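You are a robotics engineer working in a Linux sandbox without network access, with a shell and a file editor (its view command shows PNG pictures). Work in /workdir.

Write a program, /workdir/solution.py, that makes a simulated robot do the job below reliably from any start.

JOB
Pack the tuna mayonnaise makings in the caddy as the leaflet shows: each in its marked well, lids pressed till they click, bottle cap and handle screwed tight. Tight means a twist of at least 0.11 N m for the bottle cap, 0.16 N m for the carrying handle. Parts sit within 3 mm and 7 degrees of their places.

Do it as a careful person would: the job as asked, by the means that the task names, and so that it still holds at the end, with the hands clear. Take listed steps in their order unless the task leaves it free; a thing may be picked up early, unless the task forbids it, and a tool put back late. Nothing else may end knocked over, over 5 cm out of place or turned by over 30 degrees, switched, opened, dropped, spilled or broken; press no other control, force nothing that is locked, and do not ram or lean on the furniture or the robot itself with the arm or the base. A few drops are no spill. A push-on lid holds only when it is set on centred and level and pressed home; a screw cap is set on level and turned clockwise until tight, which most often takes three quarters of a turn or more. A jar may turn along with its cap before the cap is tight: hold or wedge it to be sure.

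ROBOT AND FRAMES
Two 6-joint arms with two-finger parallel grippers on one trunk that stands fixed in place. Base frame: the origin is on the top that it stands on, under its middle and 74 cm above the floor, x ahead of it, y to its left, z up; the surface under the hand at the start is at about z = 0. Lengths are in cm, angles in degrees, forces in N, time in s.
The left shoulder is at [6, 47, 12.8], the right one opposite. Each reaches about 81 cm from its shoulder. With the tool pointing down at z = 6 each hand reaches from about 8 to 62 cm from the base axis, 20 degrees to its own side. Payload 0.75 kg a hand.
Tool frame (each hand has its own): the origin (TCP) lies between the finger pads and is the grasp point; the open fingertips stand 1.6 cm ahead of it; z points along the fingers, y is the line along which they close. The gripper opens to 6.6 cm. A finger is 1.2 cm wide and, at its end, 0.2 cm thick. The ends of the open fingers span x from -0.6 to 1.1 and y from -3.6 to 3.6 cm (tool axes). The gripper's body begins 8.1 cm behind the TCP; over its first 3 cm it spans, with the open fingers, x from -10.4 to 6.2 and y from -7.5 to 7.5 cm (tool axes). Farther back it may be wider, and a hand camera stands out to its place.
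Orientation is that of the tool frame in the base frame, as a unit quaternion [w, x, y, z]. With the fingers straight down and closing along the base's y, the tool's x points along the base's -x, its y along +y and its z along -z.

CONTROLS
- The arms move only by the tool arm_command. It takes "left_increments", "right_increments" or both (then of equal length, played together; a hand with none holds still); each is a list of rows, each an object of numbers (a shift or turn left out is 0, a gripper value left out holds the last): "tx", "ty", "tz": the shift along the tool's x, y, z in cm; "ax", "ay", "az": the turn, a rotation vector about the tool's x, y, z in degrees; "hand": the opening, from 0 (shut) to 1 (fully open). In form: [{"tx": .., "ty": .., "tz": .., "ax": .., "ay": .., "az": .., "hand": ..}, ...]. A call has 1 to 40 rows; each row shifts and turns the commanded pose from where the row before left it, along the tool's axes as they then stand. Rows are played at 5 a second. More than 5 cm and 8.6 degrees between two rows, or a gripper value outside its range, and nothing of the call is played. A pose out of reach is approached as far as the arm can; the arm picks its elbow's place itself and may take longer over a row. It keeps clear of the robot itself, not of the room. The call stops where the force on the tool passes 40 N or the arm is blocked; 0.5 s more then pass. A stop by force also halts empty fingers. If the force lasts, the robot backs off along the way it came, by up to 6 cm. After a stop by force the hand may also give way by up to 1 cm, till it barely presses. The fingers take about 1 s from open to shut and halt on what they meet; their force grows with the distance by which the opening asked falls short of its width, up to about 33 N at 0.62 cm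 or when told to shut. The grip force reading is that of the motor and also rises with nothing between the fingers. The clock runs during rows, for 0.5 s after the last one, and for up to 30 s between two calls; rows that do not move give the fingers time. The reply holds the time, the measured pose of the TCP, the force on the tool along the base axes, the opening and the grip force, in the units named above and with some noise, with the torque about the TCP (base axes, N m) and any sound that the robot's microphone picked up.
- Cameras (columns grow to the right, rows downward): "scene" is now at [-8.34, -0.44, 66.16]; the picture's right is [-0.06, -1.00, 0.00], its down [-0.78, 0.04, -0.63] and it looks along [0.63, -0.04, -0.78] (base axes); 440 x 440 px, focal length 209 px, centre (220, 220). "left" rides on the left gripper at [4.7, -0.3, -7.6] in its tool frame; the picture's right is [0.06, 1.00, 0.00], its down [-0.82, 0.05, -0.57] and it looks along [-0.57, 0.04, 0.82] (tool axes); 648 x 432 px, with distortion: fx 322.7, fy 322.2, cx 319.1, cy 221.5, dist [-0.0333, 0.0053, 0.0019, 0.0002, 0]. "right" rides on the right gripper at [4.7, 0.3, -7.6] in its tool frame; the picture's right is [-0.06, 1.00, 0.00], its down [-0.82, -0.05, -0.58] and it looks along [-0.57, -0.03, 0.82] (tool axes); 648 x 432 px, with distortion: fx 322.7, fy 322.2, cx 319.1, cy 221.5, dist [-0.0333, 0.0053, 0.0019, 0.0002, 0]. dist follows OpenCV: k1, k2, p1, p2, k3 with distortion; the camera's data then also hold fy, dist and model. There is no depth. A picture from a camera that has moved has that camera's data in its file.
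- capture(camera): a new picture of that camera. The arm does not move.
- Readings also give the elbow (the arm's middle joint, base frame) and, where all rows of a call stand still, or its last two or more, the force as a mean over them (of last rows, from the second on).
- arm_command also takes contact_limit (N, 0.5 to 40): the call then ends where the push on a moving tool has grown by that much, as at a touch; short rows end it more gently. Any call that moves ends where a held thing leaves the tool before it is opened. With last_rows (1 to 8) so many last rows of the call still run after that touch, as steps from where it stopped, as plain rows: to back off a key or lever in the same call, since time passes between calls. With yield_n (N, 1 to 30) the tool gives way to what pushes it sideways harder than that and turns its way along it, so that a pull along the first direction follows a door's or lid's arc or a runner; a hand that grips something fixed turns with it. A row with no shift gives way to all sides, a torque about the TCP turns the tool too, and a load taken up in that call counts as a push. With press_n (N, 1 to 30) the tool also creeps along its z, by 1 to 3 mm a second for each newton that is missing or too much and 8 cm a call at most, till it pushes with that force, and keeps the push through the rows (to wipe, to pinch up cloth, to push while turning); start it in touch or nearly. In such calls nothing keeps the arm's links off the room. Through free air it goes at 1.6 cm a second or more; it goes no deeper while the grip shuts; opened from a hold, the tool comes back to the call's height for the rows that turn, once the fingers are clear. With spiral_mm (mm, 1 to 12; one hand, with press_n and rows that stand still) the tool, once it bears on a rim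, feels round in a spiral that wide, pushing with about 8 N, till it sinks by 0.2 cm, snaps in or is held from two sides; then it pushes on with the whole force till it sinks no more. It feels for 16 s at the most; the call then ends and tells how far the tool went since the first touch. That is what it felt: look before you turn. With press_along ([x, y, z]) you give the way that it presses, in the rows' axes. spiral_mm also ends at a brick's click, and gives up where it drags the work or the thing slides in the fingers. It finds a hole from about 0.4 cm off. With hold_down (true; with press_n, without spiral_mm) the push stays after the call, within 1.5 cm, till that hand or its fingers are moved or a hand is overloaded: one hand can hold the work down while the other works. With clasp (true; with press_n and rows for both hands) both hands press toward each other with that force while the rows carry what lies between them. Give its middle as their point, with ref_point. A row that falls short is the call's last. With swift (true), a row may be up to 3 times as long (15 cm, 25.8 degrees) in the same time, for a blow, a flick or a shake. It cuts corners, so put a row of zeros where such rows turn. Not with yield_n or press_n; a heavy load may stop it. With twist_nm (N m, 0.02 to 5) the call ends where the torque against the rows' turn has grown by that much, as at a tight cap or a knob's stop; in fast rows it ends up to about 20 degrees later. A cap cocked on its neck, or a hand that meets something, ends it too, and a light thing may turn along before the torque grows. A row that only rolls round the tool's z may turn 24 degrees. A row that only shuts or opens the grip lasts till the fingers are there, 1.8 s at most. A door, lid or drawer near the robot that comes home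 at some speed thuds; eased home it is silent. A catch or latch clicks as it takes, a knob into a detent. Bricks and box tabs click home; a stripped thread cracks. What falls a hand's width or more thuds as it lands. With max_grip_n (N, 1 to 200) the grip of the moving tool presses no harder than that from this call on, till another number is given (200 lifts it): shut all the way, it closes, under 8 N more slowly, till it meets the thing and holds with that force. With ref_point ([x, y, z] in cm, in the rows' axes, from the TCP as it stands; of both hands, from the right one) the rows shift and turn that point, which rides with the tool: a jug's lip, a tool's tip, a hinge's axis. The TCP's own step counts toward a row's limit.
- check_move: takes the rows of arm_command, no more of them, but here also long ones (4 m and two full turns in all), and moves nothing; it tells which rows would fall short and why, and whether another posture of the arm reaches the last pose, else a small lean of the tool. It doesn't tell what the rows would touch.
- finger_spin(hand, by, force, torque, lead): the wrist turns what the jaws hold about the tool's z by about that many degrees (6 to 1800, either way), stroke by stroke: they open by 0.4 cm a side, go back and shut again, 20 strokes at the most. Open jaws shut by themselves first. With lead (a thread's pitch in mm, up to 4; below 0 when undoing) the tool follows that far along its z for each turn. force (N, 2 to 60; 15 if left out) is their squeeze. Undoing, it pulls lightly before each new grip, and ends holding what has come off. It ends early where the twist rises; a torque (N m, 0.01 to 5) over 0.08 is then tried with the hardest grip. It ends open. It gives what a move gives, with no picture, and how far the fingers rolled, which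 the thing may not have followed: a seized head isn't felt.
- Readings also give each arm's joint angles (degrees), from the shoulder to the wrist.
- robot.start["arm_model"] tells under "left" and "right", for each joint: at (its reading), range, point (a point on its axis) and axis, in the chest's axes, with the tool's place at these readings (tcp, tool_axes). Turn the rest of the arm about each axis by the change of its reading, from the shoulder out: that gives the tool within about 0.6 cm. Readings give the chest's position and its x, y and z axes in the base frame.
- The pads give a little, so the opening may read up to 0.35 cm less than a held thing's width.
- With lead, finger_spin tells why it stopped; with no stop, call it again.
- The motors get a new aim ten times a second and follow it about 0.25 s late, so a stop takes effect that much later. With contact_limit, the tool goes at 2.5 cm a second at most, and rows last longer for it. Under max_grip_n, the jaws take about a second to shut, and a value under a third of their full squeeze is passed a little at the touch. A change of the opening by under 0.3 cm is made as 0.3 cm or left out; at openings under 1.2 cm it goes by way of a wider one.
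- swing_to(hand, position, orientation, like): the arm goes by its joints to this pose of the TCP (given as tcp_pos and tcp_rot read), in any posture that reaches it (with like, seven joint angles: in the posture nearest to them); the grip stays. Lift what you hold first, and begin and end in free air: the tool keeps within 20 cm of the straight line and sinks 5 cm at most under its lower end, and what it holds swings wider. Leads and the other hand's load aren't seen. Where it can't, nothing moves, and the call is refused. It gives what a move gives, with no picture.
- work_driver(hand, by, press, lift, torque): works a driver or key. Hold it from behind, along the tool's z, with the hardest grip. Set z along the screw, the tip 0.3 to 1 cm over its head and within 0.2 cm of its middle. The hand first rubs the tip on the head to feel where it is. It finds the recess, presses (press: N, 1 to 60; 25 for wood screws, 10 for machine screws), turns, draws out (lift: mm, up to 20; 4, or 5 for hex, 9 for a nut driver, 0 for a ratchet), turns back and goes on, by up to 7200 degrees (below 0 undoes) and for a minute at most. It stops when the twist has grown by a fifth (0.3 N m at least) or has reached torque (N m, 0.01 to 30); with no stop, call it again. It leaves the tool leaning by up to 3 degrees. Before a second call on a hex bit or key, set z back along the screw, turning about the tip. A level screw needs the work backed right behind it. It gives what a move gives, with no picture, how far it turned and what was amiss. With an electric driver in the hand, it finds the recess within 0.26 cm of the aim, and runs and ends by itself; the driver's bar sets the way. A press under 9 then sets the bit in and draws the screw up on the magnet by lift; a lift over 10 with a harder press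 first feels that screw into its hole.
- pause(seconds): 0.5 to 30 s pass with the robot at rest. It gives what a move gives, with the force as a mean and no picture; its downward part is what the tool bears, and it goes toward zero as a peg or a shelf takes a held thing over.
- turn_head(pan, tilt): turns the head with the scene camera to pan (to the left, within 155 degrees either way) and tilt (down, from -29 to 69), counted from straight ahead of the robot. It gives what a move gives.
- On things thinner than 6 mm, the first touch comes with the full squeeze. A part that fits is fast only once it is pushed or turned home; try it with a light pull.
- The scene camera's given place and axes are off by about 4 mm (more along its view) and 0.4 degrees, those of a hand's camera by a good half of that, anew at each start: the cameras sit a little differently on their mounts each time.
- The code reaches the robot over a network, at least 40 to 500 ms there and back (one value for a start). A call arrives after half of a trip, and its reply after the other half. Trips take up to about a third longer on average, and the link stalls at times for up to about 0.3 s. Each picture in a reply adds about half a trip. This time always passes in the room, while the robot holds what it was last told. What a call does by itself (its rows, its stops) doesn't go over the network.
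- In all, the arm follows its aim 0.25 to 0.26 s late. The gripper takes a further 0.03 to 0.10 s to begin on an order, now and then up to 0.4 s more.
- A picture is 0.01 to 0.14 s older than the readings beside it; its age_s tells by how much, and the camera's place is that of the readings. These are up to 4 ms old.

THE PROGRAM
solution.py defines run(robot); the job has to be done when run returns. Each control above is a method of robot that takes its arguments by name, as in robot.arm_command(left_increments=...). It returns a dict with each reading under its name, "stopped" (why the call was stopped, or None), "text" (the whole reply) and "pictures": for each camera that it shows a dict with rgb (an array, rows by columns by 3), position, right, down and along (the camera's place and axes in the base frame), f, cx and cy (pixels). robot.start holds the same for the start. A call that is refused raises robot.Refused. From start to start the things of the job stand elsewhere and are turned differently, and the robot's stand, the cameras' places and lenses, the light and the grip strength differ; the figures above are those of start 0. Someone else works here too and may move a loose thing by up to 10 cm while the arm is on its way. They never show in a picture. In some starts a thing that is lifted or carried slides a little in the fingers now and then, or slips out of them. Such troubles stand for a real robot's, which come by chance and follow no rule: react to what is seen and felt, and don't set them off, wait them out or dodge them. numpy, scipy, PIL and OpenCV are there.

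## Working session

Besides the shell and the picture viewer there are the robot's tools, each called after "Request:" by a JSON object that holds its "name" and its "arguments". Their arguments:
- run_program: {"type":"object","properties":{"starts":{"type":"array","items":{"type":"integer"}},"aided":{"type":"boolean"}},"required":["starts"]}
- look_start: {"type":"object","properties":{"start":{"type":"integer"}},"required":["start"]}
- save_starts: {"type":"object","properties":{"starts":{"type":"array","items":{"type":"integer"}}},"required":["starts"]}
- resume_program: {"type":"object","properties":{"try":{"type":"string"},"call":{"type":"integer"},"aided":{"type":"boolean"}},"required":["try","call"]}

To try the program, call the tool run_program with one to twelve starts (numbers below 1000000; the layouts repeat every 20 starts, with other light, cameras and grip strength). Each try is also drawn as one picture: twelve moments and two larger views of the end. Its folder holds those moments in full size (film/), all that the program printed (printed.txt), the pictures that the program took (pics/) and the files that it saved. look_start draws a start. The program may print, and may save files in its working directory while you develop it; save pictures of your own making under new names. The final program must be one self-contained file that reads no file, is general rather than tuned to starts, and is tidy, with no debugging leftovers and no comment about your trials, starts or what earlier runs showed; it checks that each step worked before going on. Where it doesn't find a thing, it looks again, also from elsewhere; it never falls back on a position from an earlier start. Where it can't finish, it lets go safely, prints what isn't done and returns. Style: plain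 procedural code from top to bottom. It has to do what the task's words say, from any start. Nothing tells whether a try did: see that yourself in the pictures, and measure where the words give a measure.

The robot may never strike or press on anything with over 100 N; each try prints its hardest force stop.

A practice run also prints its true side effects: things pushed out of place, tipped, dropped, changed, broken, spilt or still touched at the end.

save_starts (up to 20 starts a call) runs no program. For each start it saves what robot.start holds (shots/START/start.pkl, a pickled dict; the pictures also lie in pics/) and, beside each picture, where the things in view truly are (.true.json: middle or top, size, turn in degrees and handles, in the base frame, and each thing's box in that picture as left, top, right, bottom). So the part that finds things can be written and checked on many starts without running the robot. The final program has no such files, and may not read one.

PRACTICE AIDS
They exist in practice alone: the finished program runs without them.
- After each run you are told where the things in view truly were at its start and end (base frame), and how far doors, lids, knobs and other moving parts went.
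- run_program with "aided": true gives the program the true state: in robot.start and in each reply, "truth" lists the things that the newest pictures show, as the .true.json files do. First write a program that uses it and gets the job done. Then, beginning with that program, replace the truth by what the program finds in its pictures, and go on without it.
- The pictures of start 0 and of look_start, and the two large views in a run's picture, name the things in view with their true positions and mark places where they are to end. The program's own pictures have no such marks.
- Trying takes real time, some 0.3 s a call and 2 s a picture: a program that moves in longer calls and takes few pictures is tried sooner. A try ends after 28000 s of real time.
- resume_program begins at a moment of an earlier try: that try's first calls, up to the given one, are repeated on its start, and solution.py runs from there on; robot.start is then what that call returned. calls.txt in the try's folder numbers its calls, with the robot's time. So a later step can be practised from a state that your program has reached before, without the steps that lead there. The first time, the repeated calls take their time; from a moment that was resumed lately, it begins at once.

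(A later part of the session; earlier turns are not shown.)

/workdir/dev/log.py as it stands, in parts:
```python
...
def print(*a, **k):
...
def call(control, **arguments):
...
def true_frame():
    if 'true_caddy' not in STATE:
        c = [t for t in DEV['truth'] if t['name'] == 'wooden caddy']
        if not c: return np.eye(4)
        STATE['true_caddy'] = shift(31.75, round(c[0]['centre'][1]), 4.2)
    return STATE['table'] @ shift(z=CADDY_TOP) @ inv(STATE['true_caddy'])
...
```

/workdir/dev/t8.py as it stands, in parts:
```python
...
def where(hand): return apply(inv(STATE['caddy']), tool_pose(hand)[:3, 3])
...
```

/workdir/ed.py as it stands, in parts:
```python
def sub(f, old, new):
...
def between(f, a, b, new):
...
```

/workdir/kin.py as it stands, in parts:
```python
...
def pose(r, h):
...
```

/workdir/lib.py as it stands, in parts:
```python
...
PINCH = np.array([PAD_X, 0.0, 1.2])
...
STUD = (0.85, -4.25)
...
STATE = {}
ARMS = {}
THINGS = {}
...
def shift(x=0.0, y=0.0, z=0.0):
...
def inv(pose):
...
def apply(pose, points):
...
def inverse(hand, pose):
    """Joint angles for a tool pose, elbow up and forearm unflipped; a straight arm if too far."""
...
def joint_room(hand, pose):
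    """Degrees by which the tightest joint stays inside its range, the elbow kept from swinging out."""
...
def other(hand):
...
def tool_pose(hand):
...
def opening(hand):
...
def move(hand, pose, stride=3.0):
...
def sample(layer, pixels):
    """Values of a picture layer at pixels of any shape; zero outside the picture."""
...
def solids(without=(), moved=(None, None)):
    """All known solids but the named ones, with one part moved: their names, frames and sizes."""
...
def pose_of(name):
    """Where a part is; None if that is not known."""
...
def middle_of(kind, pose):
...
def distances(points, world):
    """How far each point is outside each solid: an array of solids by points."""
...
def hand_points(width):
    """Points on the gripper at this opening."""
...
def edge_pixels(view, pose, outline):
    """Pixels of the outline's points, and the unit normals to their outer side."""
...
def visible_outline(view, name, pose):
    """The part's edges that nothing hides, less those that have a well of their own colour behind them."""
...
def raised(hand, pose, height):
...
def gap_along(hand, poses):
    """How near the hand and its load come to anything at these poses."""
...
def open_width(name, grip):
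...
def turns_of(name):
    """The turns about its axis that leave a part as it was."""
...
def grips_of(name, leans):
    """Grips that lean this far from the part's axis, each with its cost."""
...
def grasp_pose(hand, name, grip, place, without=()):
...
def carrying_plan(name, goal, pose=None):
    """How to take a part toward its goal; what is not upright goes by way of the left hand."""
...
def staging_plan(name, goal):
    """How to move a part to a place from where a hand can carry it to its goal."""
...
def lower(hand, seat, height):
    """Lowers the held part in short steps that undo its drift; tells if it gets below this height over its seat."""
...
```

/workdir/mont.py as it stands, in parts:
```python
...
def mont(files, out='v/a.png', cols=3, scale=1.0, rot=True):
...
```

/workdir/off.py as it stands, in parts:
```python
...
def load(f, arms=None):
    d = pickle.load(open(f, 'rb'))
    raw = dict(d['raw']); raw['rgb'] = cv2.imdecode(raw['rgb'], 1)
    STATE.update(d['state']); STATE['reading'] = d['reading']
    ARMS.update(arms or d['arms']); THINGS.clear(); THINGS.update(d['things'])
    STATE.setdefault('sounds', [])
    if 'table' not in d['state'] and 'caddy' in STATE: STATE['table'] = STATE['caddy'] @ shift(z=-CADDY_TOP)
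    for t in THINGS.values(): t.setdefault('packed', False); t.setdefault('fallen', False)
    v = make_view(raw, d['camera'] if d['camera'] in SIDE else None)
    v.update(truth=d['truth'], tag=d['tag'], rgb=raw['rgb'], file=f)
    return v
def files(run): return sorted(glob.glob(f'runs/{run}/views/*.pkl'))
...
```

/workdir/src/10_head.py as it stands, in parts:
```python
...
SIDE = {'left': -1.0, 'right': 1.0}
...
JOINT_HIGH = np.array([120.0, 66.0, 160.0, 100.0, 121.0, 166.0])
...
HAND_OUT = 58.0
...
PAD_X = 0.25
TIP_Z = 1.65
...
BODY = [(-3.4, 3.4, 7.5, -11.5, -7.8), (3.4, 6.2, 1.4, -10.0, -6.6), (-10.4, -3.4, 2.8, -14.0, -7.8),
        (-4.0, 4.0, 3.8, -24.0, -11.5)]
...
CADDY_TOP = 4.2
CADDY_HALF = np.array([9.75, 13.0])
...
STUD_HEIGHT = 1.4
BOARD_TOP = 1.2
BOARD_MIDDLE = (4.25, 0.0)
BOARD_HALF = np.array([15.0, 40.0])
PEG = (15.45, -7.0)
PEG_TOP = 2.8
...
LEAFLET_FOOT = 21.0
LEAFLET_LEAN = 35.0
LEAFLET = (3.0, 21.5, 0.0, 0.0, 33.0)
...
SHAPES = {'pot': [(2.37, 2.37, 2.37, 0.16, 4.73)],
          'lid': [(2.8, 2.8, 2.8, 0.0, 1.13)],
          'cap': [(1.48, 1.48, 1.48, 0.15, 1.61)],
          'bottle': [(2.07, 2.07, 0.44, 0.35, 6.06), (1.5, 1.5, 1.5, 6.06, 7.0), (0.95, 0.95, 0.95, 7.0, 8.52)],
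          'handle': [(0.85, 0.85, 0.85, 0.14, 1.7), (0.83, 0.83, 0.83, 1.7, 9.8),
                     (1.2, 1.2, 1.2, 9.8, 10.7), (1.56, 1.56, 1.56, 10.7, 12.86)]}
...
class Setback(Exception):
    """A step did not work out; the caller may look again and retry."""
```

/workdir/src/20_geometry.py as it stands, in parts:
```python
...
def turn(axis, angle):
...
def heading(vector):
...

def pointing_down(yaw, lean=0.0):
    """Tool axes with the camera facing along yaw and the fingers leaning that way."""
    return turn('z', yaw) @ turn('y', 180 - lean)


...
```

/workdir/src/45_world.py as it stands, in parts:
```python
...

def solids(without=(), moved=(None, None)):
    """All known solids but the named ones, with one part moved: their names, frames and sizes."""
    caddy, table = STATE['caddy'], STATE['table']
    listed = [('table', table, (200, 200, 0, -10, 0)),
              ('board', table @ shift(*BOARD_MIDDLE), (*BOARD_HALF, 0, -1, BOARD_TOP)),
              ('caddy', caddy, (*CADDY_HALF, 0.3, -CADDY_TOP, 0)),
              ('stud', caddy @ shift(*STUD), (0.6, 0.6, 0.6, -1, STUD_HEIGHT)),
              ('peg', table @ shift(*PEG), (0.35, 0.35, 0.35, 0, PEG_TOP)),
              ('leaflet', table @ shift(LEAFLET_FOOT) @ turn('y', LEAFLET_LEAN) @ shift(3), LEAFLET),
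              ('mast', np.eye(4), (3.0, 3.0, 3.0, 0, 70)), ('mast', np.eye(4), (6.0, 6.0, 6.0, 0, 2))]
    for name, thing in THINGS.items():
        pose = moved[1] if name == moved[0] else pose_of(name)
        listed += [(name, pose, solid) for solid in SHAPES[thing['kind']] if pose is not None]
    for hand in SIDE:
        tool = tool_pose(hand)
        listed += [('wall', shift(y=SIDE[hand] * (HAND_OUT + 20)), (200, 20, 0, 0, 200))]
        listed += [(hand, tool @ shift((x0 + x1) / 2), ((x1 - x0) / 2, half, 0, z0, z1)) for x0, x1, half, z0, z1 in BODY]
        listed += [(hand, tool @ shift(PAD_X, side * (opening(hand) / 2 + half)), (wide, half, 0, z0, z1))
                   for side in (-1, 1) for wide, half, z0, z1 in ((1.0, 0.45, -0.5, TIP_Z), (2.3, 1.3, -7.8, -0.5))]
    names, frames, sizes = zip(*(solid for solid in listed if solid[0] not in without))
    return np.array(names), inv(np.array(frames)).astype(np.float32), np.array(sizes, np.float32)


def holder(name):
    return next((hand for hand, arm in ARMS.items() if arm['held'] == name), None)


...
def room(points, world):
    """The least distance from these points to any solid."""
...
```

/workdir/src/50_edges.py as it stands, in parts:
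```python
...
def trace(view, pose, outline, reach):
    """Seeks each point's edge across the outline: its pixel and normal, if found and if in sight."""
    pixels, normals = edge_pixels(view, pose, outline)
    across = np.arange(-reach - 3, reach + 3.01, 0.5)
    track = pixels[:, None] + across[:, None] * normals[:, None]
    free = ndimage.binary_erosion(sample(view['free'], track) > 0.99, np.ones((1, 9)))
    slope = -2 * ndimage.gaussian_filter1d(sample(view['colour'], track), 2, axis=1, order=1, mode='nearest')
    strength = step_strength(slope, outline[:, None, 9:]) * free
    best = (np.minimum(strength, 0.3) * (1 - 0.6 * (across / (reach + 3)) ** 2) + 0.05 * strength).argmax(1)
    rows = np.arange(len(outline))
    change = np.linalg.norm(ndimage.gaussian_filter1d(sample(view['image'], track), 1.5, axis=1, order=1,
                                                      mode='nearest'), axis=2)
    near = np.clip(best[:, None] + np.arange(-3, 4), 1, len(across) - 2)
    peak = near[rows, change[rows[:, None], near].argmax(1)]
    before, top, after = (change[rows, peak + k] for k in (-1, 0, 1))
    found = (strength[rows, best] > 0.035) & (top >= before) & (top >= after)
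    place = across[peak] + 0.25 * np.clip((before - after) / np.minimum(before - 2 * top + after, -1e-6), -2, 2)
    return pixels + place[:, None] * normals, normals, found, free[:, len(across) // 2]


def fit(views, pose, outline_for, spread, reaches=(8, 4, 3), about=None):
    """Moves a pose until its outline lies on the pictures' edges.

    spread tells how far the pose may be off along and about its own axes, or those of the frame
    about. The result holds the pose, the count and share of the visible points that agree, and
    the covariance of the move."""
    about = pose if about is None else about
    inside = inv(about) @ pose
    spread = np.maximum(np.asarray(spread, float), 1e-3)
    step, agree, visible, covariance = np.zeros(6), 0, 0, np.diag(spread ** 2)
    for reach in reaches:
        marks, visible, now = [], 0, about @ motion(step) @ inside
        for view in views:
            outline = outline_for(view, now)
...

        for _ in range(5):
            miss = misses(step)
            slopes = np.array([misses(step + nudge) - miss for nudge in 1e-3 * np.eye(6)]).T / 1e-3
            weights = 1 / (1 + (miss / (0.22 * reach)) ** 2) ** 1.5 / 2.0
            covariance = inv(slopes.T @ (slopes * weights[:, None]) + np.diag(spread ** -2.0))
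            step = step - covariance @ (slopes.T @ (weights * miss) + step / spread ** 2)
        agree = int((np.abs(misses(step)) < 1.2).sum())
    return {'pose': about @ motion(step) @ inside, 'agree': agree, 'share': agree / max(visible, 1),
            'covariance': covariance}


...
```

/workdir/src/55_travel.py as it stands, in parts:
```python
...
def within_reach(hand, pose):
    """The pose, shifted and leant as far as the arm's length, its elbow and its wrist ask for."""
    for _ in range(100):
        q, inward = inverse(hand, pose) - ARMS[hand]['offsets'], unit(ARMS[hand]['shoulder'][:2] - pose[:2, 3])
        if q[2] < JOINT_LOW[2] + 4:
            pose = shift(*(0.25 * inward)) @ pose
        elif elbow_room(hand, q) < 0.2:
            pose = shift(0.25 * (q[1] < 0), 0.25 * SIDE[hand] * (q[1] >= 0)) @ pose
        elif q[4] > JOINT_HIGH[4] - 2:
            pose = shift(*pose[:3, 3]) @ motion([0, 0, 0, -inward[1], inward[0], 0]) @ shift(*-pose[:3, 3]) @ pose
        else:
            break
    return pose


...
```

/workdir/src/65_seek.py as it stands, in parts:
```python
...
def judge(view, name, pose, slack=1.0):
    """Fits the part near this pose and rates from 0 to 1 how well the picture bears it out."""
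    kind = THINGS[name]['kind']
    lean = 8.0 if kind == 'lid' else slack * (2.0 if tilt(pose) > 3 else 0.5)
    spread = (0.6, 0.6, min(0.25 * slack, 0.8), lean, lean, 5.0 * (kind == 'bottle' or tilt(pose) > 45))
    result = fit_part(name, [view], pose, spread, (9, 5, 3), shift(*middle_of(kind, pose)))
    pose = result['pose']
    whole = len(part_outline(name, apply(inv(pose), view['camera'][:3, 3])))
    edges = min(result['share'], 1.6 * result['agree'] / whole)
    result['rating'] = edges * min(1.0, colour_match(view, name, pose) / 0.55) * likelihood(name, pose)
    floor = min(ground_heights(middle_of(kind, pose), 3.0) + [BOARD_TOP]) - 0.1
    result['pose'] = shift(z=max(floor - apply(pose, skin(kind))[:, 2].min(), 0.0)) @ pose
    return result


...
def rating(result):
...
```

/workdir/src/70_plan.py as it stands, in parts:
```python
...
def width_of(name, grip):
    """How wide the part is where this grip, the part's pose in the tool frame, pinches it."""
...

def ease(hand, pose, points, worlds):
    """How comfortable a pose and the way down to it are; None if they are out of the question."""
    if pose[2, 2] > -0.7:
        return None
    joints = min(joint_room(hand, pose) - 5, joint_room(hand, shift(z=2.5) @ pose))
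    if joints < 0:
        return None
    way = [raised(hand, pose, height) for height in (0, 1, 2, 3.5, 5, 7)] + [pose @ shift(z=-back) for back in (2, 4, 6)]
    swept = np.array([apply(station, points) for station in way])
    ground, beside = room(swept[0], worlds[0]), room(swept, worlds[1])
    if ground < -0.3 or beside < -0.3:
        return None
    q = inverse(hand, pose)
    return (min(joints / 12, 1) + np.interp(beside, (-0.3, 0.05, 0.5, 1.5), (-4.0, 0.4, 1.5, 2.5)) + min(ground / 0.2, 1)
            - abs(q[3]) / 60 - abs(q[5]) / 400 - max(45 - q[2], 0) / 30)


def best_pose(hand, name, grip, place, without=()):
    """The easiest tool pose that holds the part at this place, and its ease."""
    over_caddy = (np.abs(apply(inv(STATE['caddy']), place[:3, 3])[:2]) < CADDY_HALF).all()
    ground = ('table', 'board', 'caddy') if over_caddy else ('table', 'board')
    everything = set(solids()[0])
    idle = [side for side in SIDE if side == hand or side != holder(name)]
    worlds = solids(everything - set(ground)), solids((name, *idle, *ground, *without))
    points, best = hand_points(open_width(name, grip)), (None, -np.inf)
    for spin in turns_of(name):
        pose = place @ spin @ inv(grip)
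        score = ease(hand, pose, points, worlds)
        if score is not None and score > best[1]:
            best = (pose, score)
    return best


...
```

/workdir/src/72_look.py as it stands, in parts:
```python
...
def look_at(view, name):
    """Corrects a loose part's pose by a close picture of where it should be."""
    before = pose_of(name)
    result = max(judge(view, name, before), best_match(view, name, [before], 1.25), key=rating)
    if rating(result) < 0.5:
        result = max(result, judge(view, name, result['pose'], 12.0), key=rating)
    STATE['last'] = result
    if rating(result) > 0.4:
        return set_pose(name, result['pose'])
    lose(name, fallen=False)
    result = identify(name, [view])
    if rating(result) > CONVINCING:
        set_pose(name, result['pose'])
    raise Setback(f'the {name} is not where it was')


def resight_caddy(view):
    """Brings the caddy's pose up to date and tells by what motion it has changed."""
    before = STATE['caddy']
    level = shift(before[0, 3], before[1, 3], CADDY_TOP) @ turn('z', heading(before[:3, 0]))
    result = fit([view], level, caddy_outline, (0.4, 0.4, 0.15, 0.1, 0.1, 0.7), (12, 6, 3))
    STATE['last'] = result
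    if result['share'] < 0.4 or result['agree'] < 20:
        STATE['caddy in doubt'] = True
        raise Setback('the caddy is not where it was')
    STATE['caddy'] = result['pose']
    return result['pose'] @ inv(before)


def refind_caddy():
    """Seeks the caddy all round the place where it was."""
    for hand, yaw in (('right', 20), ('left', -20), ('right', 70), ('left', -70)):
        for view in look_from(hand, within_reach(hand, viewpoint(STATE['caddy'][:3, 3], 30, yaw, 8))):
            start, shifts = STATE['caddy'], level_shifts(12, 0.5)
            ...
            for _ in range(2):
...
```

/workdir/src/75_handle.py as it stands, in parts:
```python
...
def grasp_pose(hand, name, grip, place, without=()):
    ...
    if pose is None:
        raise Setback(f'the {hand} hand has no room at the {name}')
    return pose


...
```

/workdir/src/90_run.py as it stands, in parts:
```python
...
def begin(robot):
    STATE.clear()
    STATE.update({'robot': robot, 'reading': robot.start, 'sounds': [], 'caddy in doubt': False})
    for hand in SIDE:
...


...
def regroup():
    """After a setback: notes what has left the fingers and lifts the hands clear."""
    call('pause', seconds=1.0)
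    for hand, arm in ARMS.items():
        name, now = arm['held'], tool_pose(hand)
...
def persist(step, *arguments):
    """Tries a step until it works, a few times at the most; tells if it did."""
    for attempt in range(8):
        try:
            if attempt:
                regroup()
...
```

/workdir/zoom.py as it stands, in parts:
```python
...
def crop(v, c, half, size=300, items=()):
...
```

View /workdir/v/a.png

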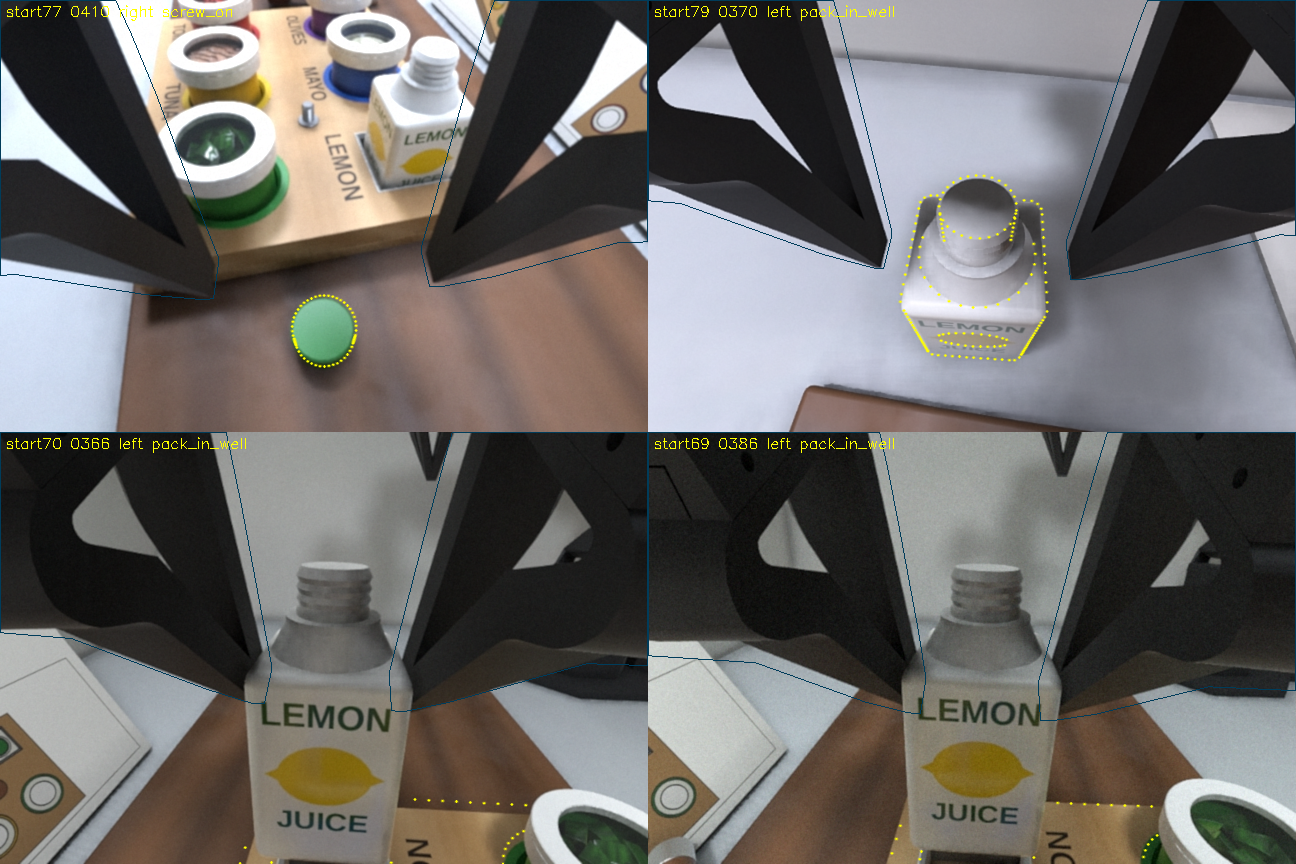

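```bash
cd /workdir && export OMP_NUM_THREADS=1; cat > d6.py <<'EOF'
from off import *
import lib
v=load('runs/034_start71/views/0487.pkl')
name='handle'; P=pose_of(name); print(apply(inv(ARMS['left']['grip']),PINCH))
grip=grips_of(name,[0])[0][0]; pts=hand_points(open_width(name,grip)); W=solids((name,'right','table','board'))
for spin in turns_of(name)[::4]:
    T=P@spin@inv(grip); D=distances(apply(T,pts),W); i,j=np.unravel_index(D.argmin(),D.shape); print(inverse('right',T),round(joint_room('right',T),1),round(D.min(),2),W[0][i],W[2][i],pts[j])
v=load([f for f in files('034_start62') if int(f[-8:-4])<=450][-1])
d=pickle.load(open('runs/034_start62/state_450.pkl','rb')); ARMS.update(d['arms']); THINGS.update(d['things']); STATE.update(d['state'])
goal=(STATE['caddy']@shift(*STUD,0.7),('stud',))
c=carrying_plan(name,goal); hand='left'; s=staging_plan(name,goal); print(c['ease'],s and (s['hand'],s['ease']))
g=grasp_pose(hand,name,c['grip'],pose_of(name)); goal=raised(hand,g@shift(z=-6),1); start=tool_pose(hand)
print(inverse(hand,start),inverse(hand,g),inverse(hand,goal),joint_room(hand,goal),gap_along(hand,[goal]))
for level in np.arange(max(start[2,3],goal[2,3]),38,3):
    up, over = (raised(hand, pose, level - pose[2, 3]) for pose in (start, goal))
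    print(level,inverse(hand,over),joint_room(hand,over))
EOF
python3 d6.py; grep -c "lower.*False" runs/034*/log.txt | tr '\n' ' '; grep -h -B4 -A3 "lower.*False" runs/034*/log.txt runs/030*/log.txt | grep -E "grip|lower|press" | cut -c1-110 | head -60
```

```text
[ 0.09 -0.    8.33]
[ 80.25  24.22  68.89  -0.24  86.85 170.3 ] -1.9 -0.02 left [  3.5   2.8   0.  -14.   -7.8] [ 6.2 -1.4 -6.6]
[ 80.25  24.22  68.89  -0.24  86.85 130.3 ] 35.2 -0.11 left [ 2.3  1.3  0.  -7.8 -0.5] [0.85 2.66 1.65]
[80.25 24.22 68.89 -0.24 86.85 90.3 ] 35.2 -0.86 left [  3.5   2.8   0.  -14.   -7.8] [ 3.4  7.5 -7.8]
[80.25 24.22 68.89 -0.24 86.85 50.3 ] 35.2 -0.86 left [  3.5   2.8   0.  -14.   -7.8] [-3.4  7.5 -7.8]
[80.25 24.22 68.89 -0.24 86.85 10.3 ] 35.2 -0.86 left [  3.5   2.8   0.  -14.   -7.8] [-8.65  2.8  -7.8 ]
[ 80.25  24.22  68.89  -0.24  86.85 -29.7 ] 35.2 -1.5 left [  3.5   2.8   0.  -14.   -7.8] [-10.4  -2.8  -7.8]
[ 80.25  24.22  68.89  -0.24  86.85 -69.7 ] 35.2 -0.54 left [  3.5   2.8   0.  -14.   -7.8] [-3.4 -7.5 -7.8]
[  80.25   24.22   68.89   -0.24   86.85 -109.7 ] 35.2 -0.69 left [  3.5   2.8   0.  -14.   -7.8] [ 1.13 -7.5  -7.8 ]
[  80.25   24.22   68.89   -0.24   86.85 -149.7 ] 13.9 -0.62 left [  3.5   2.8   0.  -14.   -7.8] [ 3.4 -7.5 -7.8]
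5.883488188459589 ('left', np.float64(8.601067776998917))
[  9.97 -22.08 107.8    1.37  93.62  10.04] [  37.87   19.58  107.02  -22.62   31.42 -158.9 ] [  39.71    9.41  108.14  -19.19   40.43 -161.91] 4.977006734314017 4.486819267272949
25.114185047305263 [  39.71    2.74   86.26  -13.3    67.92 -171.67] -4.786558295182147
28.114185047305263 [  39.71    3.14   80.    -12.84   73.62 -173.07] -6.186531170198776
31.114185047305263 [  39.71    4.21   72.83  -12.52   79.57 -174.45] -7.563329457034968
34.11418504730526 [  39.71    6.07   64.44  -12.34   85.95 -175.86] -8.979832734992698
37.11418504730526 [  39.71    9.05   54.16  -12.33   93.09 -177.42] -10.53862540606056
runs/034_start60/log.txt:2 runs/034_start61/log.txt:0 runs/034_start62/log.txt:0 runs/034_start64/log.txt:0 runs/034_start66/log.txt:1 runs/034_start67/log.txt:0 runs/034_start68/log.txt:0 runs/034_start69/log.txt:0 runs/034_start70/log.txt:1 runs/034_start71/log.txt:0 runs/034_start77/log.txt:2 runs/034_start79/log.txt:0 [76] grip 55/0.80/0.00 mayonnaise true [39.7, 16.2, 6.7] t0 | err [-0.02  0.04  0.07] tilt 0.5
[78] grip 45/0.87/0.00 mayonnaise true [37.8, -3.2, 11.6] t1 | err [0.01 0.03 0.07] tilt 0.4
[80] grip 30/0.88/0.00 mayonnaise true [37.9, -3.2, 7.1] t1 | err [-0.03  0.02  0.01] tilt 0.5
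[88] lower 1.35 False [0.08 0.04 1.41]
[90] grip 29/0.91/0.00 mayonnaise true [37.6, -2.9, 6.3] t0 | err [-0.04  0.08 -0.02] tilt 0.6
[98] lower 1.35 False [-0.02 -0.01  1.36]
[99] press 3  [2.6, -2.2, 2.5] [5.85 0.11 4.14]
[100] press 5 {'spiral_mm': 4} [1.0, -2.7, 3.5] [5.95 0.1  2.78]
[77] grip 63/0.90/0.00 mayonnaise true [32.9, 30.8, 6.4] t0 | err [-0.1   0.05  0.03] tilt 0.6
[79] grip 46/0.94/0.00 mayonnaise true [37.9, -3.0, 10.6] t1 | err [-0.01  0.07 -0.01] tilt 1.1
[81] grip 29/0.94/0.00 mayonnaise true [37.7, -3.0, 6.4] t1 | err [-0.04  0.06 -0.01] tilt 0.8
[92] lower 1.35 False [ 0.03 -0.02  1.36]
[94] grip 31/0.91/0.00 mayonnaise true [37.7, -3.0, 7.5] t1 | err [-0.04  0.07  0.01] tilt 0.3
[98] lower 1.35 True [-0.09  0.19  0.94]
[100] press 3  [-1.7, 2.8, 0.6] [5.84 0.07 2.96]
[259] grip 77/0.79/0.00 lid 1 true [37.1, -40.2, 4.6] t1 | err [ 0.09 -0.01  0.05] tilt 0.5
[261] grip 73/0.74/0.00 lid 1 true [27.8, 5.1, 11.8] t2 | err [-0.02 -0.01  0.06] tilt 1.5
[263] grip 82/0.83/0.00 lid 1 true [27.6, 5.5, 7.6] t1 | err [-0.08  0.04 -0.  ] tilt 1.1
[271] lower 0.25 False [-0.03  0.07  0.58]
[273] grip 79/0.80/0.00 lid 1 true [27.3, 5.4, 8.4] t0 | err [-0.07  0.03  0.06] tilt 0.0
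[278] lower 0.25 True [ 0.1  -0.03  0.05]
[279] press 5  [3.3, 4.8, 5.9] [-4.15  8.74  3.92]
[104] grip 39/0.57/0.00 olive true [22.4, -26.3, 6.2] t0 | err [ 0.01  0.   -0.24] tilt 0.7
[106] grip 29/0.76/0.00 olive true [37.4, -0.1, 10.9] t1 | err [ 0.21  0.25 -0.29] tilt 0.6
[108] grip 27/0.90/0.00 olive true [37.8, 0.5, 7.0] t2 | err [ 0.13  0.24 -0.47] tilt 1.3
[118] lower 1.35 False [-0.05 -0.02  1.38]
[120] grip 25/0.83/0.00 olive true [37.3, 0.0, 8.7] t3 | err [ 0.24  0.3  -0.43] tilt 0.7
[134] lower 1.35 True [0.06 0.11 0.92]
[136] press 3  [3.3, 4.8, 2.8] [6.   8.76 2.5 ]
[349] grip 95/0.96/0.00 lid 3 true [36.6, 22.0, 4.4] t1 | err [ 0.15 -0.02  0.02] tilt 1.2
[351] grip 79/0.80/0.00 lid 3 true [27.8, -8.0, 12.3] t1 | err [-0.04  0.01 -0.04] tilt 0.6
[353] grip 89/0.90/0.00 lid 3 true [27.7, -8.1, 7.8] t1 | err [-0.04  0.01 -0.  ] tilt 0.5
[360] lower 0.25 False [-0.   -0.05  0.6 ]
[362] grip 91/0.92/0.00 lid 3 true [27.5, -7.8, 8.5] t0 | err [-0.08 -0.02 -0.02] tilt 0.2
[369] lower 0.25 True [ 0.02 -0.03  0.13]
[370] press 5  [2.6, -4.4, 4.5] [-4.2  -0.14  4.09]
[315] grip 67/0.92/0.00 cucumber true [31.2, 29.9, 6.5] t0 | err [0.21 0.06 0.21] tilt 0.3
[317] grip 50/0.91/0.00 cucumber true [28.2, -16.2, 10.2] t2 | err [-0.02  0.03  0.01] tilt 1.5
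[319] grip 36/0.86/0.00 cucumber true [27.9, -16.6, 7.0] t2 | err [-0.04  0.09 -0.04] tilt 0.6
[331] lower 1.35 False [ 0.11 -0.1   1.36]
[333] grip 38/0.84/0.00 cucumber true [27.8, -16.3, 7.3] t2 | err [-0.06  0.09 -0.02] tilt 0.5
[339] lower 1.35 True [-0.05  0.05  1.06]
[341] press 3  [-0.6, 1.7, 4.3] [-4.32 -8.17  2.74]
[137] grip 61/0.87/0.00 cucumber true [32.3, 29.3, 6.5] t1 | err [-0.07 -0.04  0.01] tilt 1.8
[139] grip 48/0.89/0.00 cucumber true [27.7, -11.3, 10.7] t1 | err [ 0.04 -0.02  0.03] tilt 1.3
[141] grip 34/0.85/0.00 cucumber true [27.6, -11.8, 7.5] t1 | err [ 0.03 -0.04 -0.02] tilt 0.3
[152] lower 1.35 False [-0.03 -0.02  1.65]
[154] grip 37/0.88/0.00 cucumber true [27.4, -11.4, 8.1] t1 | err [ 0.04 -0.08 -0.02] tilt 0.7
[161] lower 1.35 True [ 0.07 -0.03  1.29]
[163] press 3  [-1.2, 2.0, 4.2] [-4.29 -8.35  2.54]
```

```bash
cd /workdir && export OMP_NUM_THREADS=1; python3 - <<'EOF'
from zoom import *
ims=[]
for run,n,name in (('034_start77',410,'cap'),('034_start77',106,'olive'),('034_start77',120,'olive')):
    v=load(f'runs/{run}/views/{n:04d}.pkl'); P=pose_of(name); o=visible_outline(v,name,P)
    t=[t for t in v['truth'] if name in t['name']][0]
    F=STATE['table']@shift(z=CADDY_TOP)@inv(STATE['true_caddy'])
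    T=shift(*(apply(F,t['centre'])-middle_of(THINGS[name]['kind'],P)))@P
    ims.append(crop(v,middle_of(THINGS[name]['kind'],P),2.2 if name=='cap' else 4,420,[(P,o),(T,visible_outline(v,name,T),(0,0,255))]))
    if name=='cap':
        px,nm=edge_pixels(v,P,o)
        for i in (5,25,45):
            tr=px[i]+np.arange(-8,6)[:,None]*nm[i]
            print(np.round(sample(v['image'],tr).T).astype(int)); print(np.round(sample(v['colour'],tr)@o[i,9:],2))
mont(ims,cols=3)
EOF
```

```text
[[ 95  92  82  68  55  45  37  31  30  32  34  38  41  43]
 [166 161 149 131 111  91  70  53  44  41  39  39  38  38]
 [117 113 100  83  65  49  34  23  19  20  23  28  32  35]]
[ 0.83  0.85  0.91  1.    1.09  1.13  1.14  1.08  0.91  0.71  0.49  0.26  0.05 -0.06]
[[135 136 136 130 116 104 102 107 112 113 111 108 103  98]
 [194 195 194 185 164 138 118 108 104 100  98  95  91  87]
 [165 166 164 153 132 111 100  99 100  99  96  93  89  85]]
[ 0.5   0.49  0.5   0.51  0.52  0.45  0.28  0.08 -0.04 -0.1  -0.11 -0.1  -0.1  -0.09]
[[112 113 112 113 113 112 106  92  75  65  67  77  89  96]
 [183 184 184 184 184 183 175 158 134 111  95  87  86  88]
 [139 139 139 140 139 137 129 111  89  72  68  73  81  87]]
[ 0.71  0.71  0.72  0.72  0.72  0.73  0.75  0.82  0.9   0.85  0.59  0.26  0.03 -0.07]
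```

View /workdir/v/a.png

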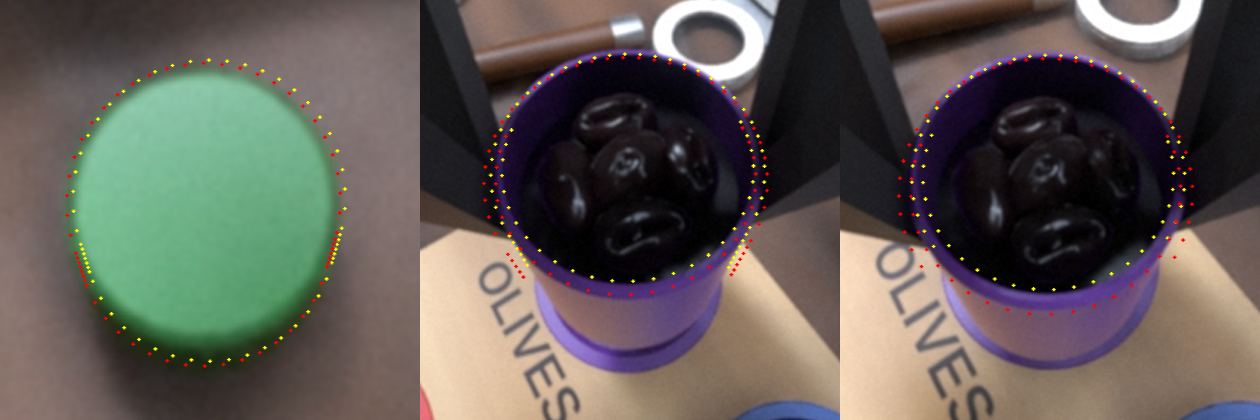

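```bash
cd /workdir && export OMP_NUM_THREADS=1; python3 - <<'EOF'
from ed import *
# edge tracer
sub('src/50_edges.py','''    found = (strength[rows, best] > 0.035) & (top >= before) & (top >= after)
    place = across[peak] + 0.25 * np.clip((before - after) / np.minimum(before - 2 * top + after, -1e-6), -2, 2)
''','''    sharp = (top >= before) & (top >= after)
    refined = across[peak] + 0.25 * np.clip((before - after) / np.minimum(before - 2 * top + after, -1e-6), -2, 2)
    place = np.where(sharp, refined, across[best])
    found = strength[rows, best] > np.where(sharp, 0.035, np.where(outline[:, 10:].any(1), 0.15, np.inf))
''')
sub('src/50_edges.py',"""'share': agree / max(visible, 1),
            'covariance'""","""'visible': visible,
            'share': agree / max(visible, 1), 'covariance'""")
sub('src/50_edges.py',"The result holds the pose, the count and share of the visible points that agree, and\n    the covariance of the move.","The result holds the pose, the count of visible points, how many and what share of them\n    agree, and the covariance of the move.")
# look_at
sub('src/65_seek.py','''    edges = min(result['share'], 1.6 * result['agree'] / whole)
    result['rating'] = edges * min(''','''    result['edges'] = min(result['share'], 1.6 * result['agree'] / whole)
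    result['rating'] = result['edges'] * min(''')
sub('src/72_look.py',"    if rating(result) > 0.4:\n","    if rating(result) > 0.4 or result['edges'] > 0.48:\n")
between('src/72_look.py','def resight_caddy','def refind_caddy','''def resight_caddy(view):
    """Brings the caddy's pose up to date, as far as the picture shows the caddy."""
    level = shift(*STATE['caddy'][:2, 3], CADDY_TOP) @ turn('z', heading(STATE['caddy'][:3, 0]))
    result = fit([view], level, caddy_outline, (0.4, 0.4, 0.15, 0.1, 0.1, 0.7), (12, 6, 3))
    STATE['last'] = result
    if result['visible'] >= 10 and result['share'] < 0.4:
        STATE['caddy in doubt'] = True
        raise Setback('the caddy is not where it was')
    if result['visible'] >= 10:
        STATE['caddy'] = result['pose']


''')
# world: hand solids
between('src/45_world.py','def solids(','def holder','''def hand_solids(hand, tool, width):
    body = [(hand, tool @ shift((x0 + x1) / 2), ((x1 - x0) / 2, half, 0, z0, z1)) for x0, x1, half, z0, z1 in BODY]
    return body + [(hand, tool @ shift(PAD_X, side * (width / 2 + half)), (wide, half, 0, z0, z1)) for side in (-1, 1)
                   for wide, half, z0, z1 in ((1.0, 0.45, -0.5, TIP_Z), (2.3, 1.3, -7.8, -0.5))]


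def as_world(listed):
    """The names, frames and sizes of a list of solids."""
    names, frames, sizes = zip(*listed)
    return np.array(names), inv(np.array(frames)).astype(np.float32), np.array(sizes, np.float32)


def solids(without=(), moved=(None, None)):
    """All known solids but the named ones, with one part moved."""
    caddy, table = STATE['caddy'], STATE['table']
    listed = [('table', table, (200, 200, 0, -10, 0)),
              ('board', table @ shift(*BOARD_MIDDLE), (*BOARD_HALF, 0, -1, BOARD_TOP)),
              ('caddy', caddy, (*CADDY_HALF, 0.3, -CADDY_TOP, 0)),
              ('stud', caddy @ shift(*STUD), (0.6, 0.6, 0.6, -1, STUD_HEIGHT)),
              ('peg', table @ shift(*PEG), (0.35, 0.35, 0.35, 0, PEG_TOP)),
              ('leaflet', table @ shift(LEAFLET_FOOT) @ turn('y', LEAFLET_LEAN) @ shift(3), LEAFLET),
              ('mast', np.eye(4), (3.0, 3.0, 3.0, 0, 70)), ('mast', np.eye(4), (6.0, 6.0, 6.0, 0, 2))]
    for name, thing in THINGS.items():
        pose = moved[1] if name == moved[0] else pose_of(name)
        listed += [(name, pose, solid) for solid in SHAPES[thing['kind']] if pose is not None]
    for hand in SIDE:
        listed += [('wall', shift(y=SIDE[hand] * (HAND_OUT + 20)), (200, 20, 0, 0, 200))]
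        listed += hand_solids(hand, tool_pose(hand), opening(hand))
    return as_world([solid for solid in listed if solid[0] not in without])


''')
sub('src/55_travel.py','''@ shift(*-pose[:3, 3]) @ pose
        else:''','''@ shift(*-pose[:3, 3]) @ pose
        elif abs(q[5]) > JOINT_HIGH[5] - 2:
            pose = pose @ turn('z', -2 * SIDE[hand] * np.sign(q[5]))
        else:''')
sub('src/55_travel.py',"The pose, shifted and leant as far as","The pose, shifted, leant and spun as far as")
sub('src/70_plan.py','def ease(','''def passing_room(name, grip):
    """How well the right hand clears the left one if it takes over a part that this holds in this grip."""
    top = grips_of(name, [0])[0][0]
    points = apply(inv(top), hand_points(open_width(name, top)))
    left = as_world(hand_solids('left', inv(grip), width_of(name, grip)))
    gaps = [room(apply(spin, points), left) for spin in turns_of(name)]
    return np.percentile(gaps, 70) if grip[0, 2] < -0.55 else -np.inf


def ease(''')
sub('src/70_plan.py','''        score = ease(hand, pose, points, worlds)
        if score is not None and score > best[1]:
            best = (pose, score)
''','''        score = ease(hand, pose, points, worlds) - 1.5 * sum(alike(pose, old) for old in STATE['shunned'])
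        if score > best[1]:
            best = (pose, score)
''')
sub('src/70_plan.py','''are; None if they are out of the question."""
    if pose[2, 2] > -0.7:
        return None''','''are; minus infinity if they are out of the question."""
    if pose[2, 2] > -0.7:
        return -np.inf''')
sub('src/70_plan.py','''    if joints < 0:
        return None''','''    if joints < 0:
        return -np.inf''')
sub('src/70_plan.py','''beside < -0.3:
        return None''','''beside < -0.3:
        return -np.inf''')
sub('src/20_geometry.py','def pointing_down','''def alike(first, second):
    """Whether two poses lie within 2.5 cm and 30 degrees of each other."""
    return np.linalg.norm(first[:3, 3] - second[:3, 3]) < 2.5 and np.trace(first[:3, :3].T @ second[:3, :3]) > 2.73


def pointing_down''')
sub('src/75_handle.py','''has no room at the {name}')
    return pose''','''has no room at the {name}')
    STATE['last chosen'] = [pose]
    return pose''')
sub('src/90_run.py',"'sounds': [], 'caddy in doubt': False})","'sounds': [], 'caddy in doubt': False,\n                  'last chosen': [], 'shunned': []})")
sub('src/90_run.py','''    """After a setback: notes what has left the fingers and lifts the hands clear."""
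    call('pause', seconds=1.0)
''','''    """After a setback: shuns the pose that led to it, notes what has left the fingers and lifts the hands clear."""
    STATE.update({'shunned': STATE['shunned'] + STATE['last chosen'], 'last chosen': []})
    call('pause', seconds=1.0)
''')
sub('src/90_run.py','''    for attempt in range(8):
        try:
            if attempt:''','''    STATE.update({'shunned': [], 'last chosen': []})
    for attempt in range(8):
        try:
            if attempt:''')
sub('off.py',"STATE.setdefault('sounds', [])","STATE.setdefault('sounds', []); STATE.setdefault('shunned', [])")
EOF
./build.sh dev/log.py; python3 - <<'EOF'
from off import *
v=load('runs/034_start71/views/0487.pkl')
for name,leans in (('handle',(90,75,105,62)),('bottle',(90,75,105,62)),('tuna',(90,75,105,62,137,143)),('cap',(90,75,105,62,137,143)),('lid 1',(137,143))):
    print(name,[(l,[round(passing_room(name,g),1) for g,c in grips_of(name,[l])]) for l in leans])
v=load('runs/034_start77/views/0410.pkl'); r=judge(v,'cap',pose_of('cap')); print(r['agree'],r['share'],r['pose'][:3,3]-pose_of('cap')[:3,3])
EOF
```

```text
handle [(90, [np.float64(1.8), np.float64(0.5), np.float64(3.3), np.float64(4.5)]), (75, [np.float64(-0.3), np.float64(-0.5), np.float64(1.1), np.float64(1.4)]), (105, [np.float64(2.3), np.float64(1.1), np.float64(3.8), np.float64(5.3)]), (62, [np.float64(-1.8), np.float64(-2.0), np.float64(-0.9), np.float64(-0.5)])]
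bottle [(90, [np.float64(1.3), np.float64(1.5)]), (75, [np.float64(-1.4), np.float64(-0.7)]), (105, [np.float64(1.5), np.float64(1.9)]), (62, [np.float64(-1.9), np.float64(-2.2)])]
tuna [(90, [np.float64(0.4)]), (75, [np.float64(-0.7)]), (105, [np.float64(0.7)]), (62, [np.float64(-1.9)]), (137, [np.float64(1.4)]), (143, [np.float64(1.7)])]
cap [(90, [np.float64(-0.5)]), (75, [np.float64(-0.9)]), (105, [np.float64(-0.2)]), (62, [np.float64(-1.9)]), (137, [np.float64(0.1)]), (143, [np.float64(0.2)])]
lid 1 [(137, [np.float64(0.3)]), (143, [np.float64(0.4)])]
58 1.0 [-0.1  -0.1   0.11]
```

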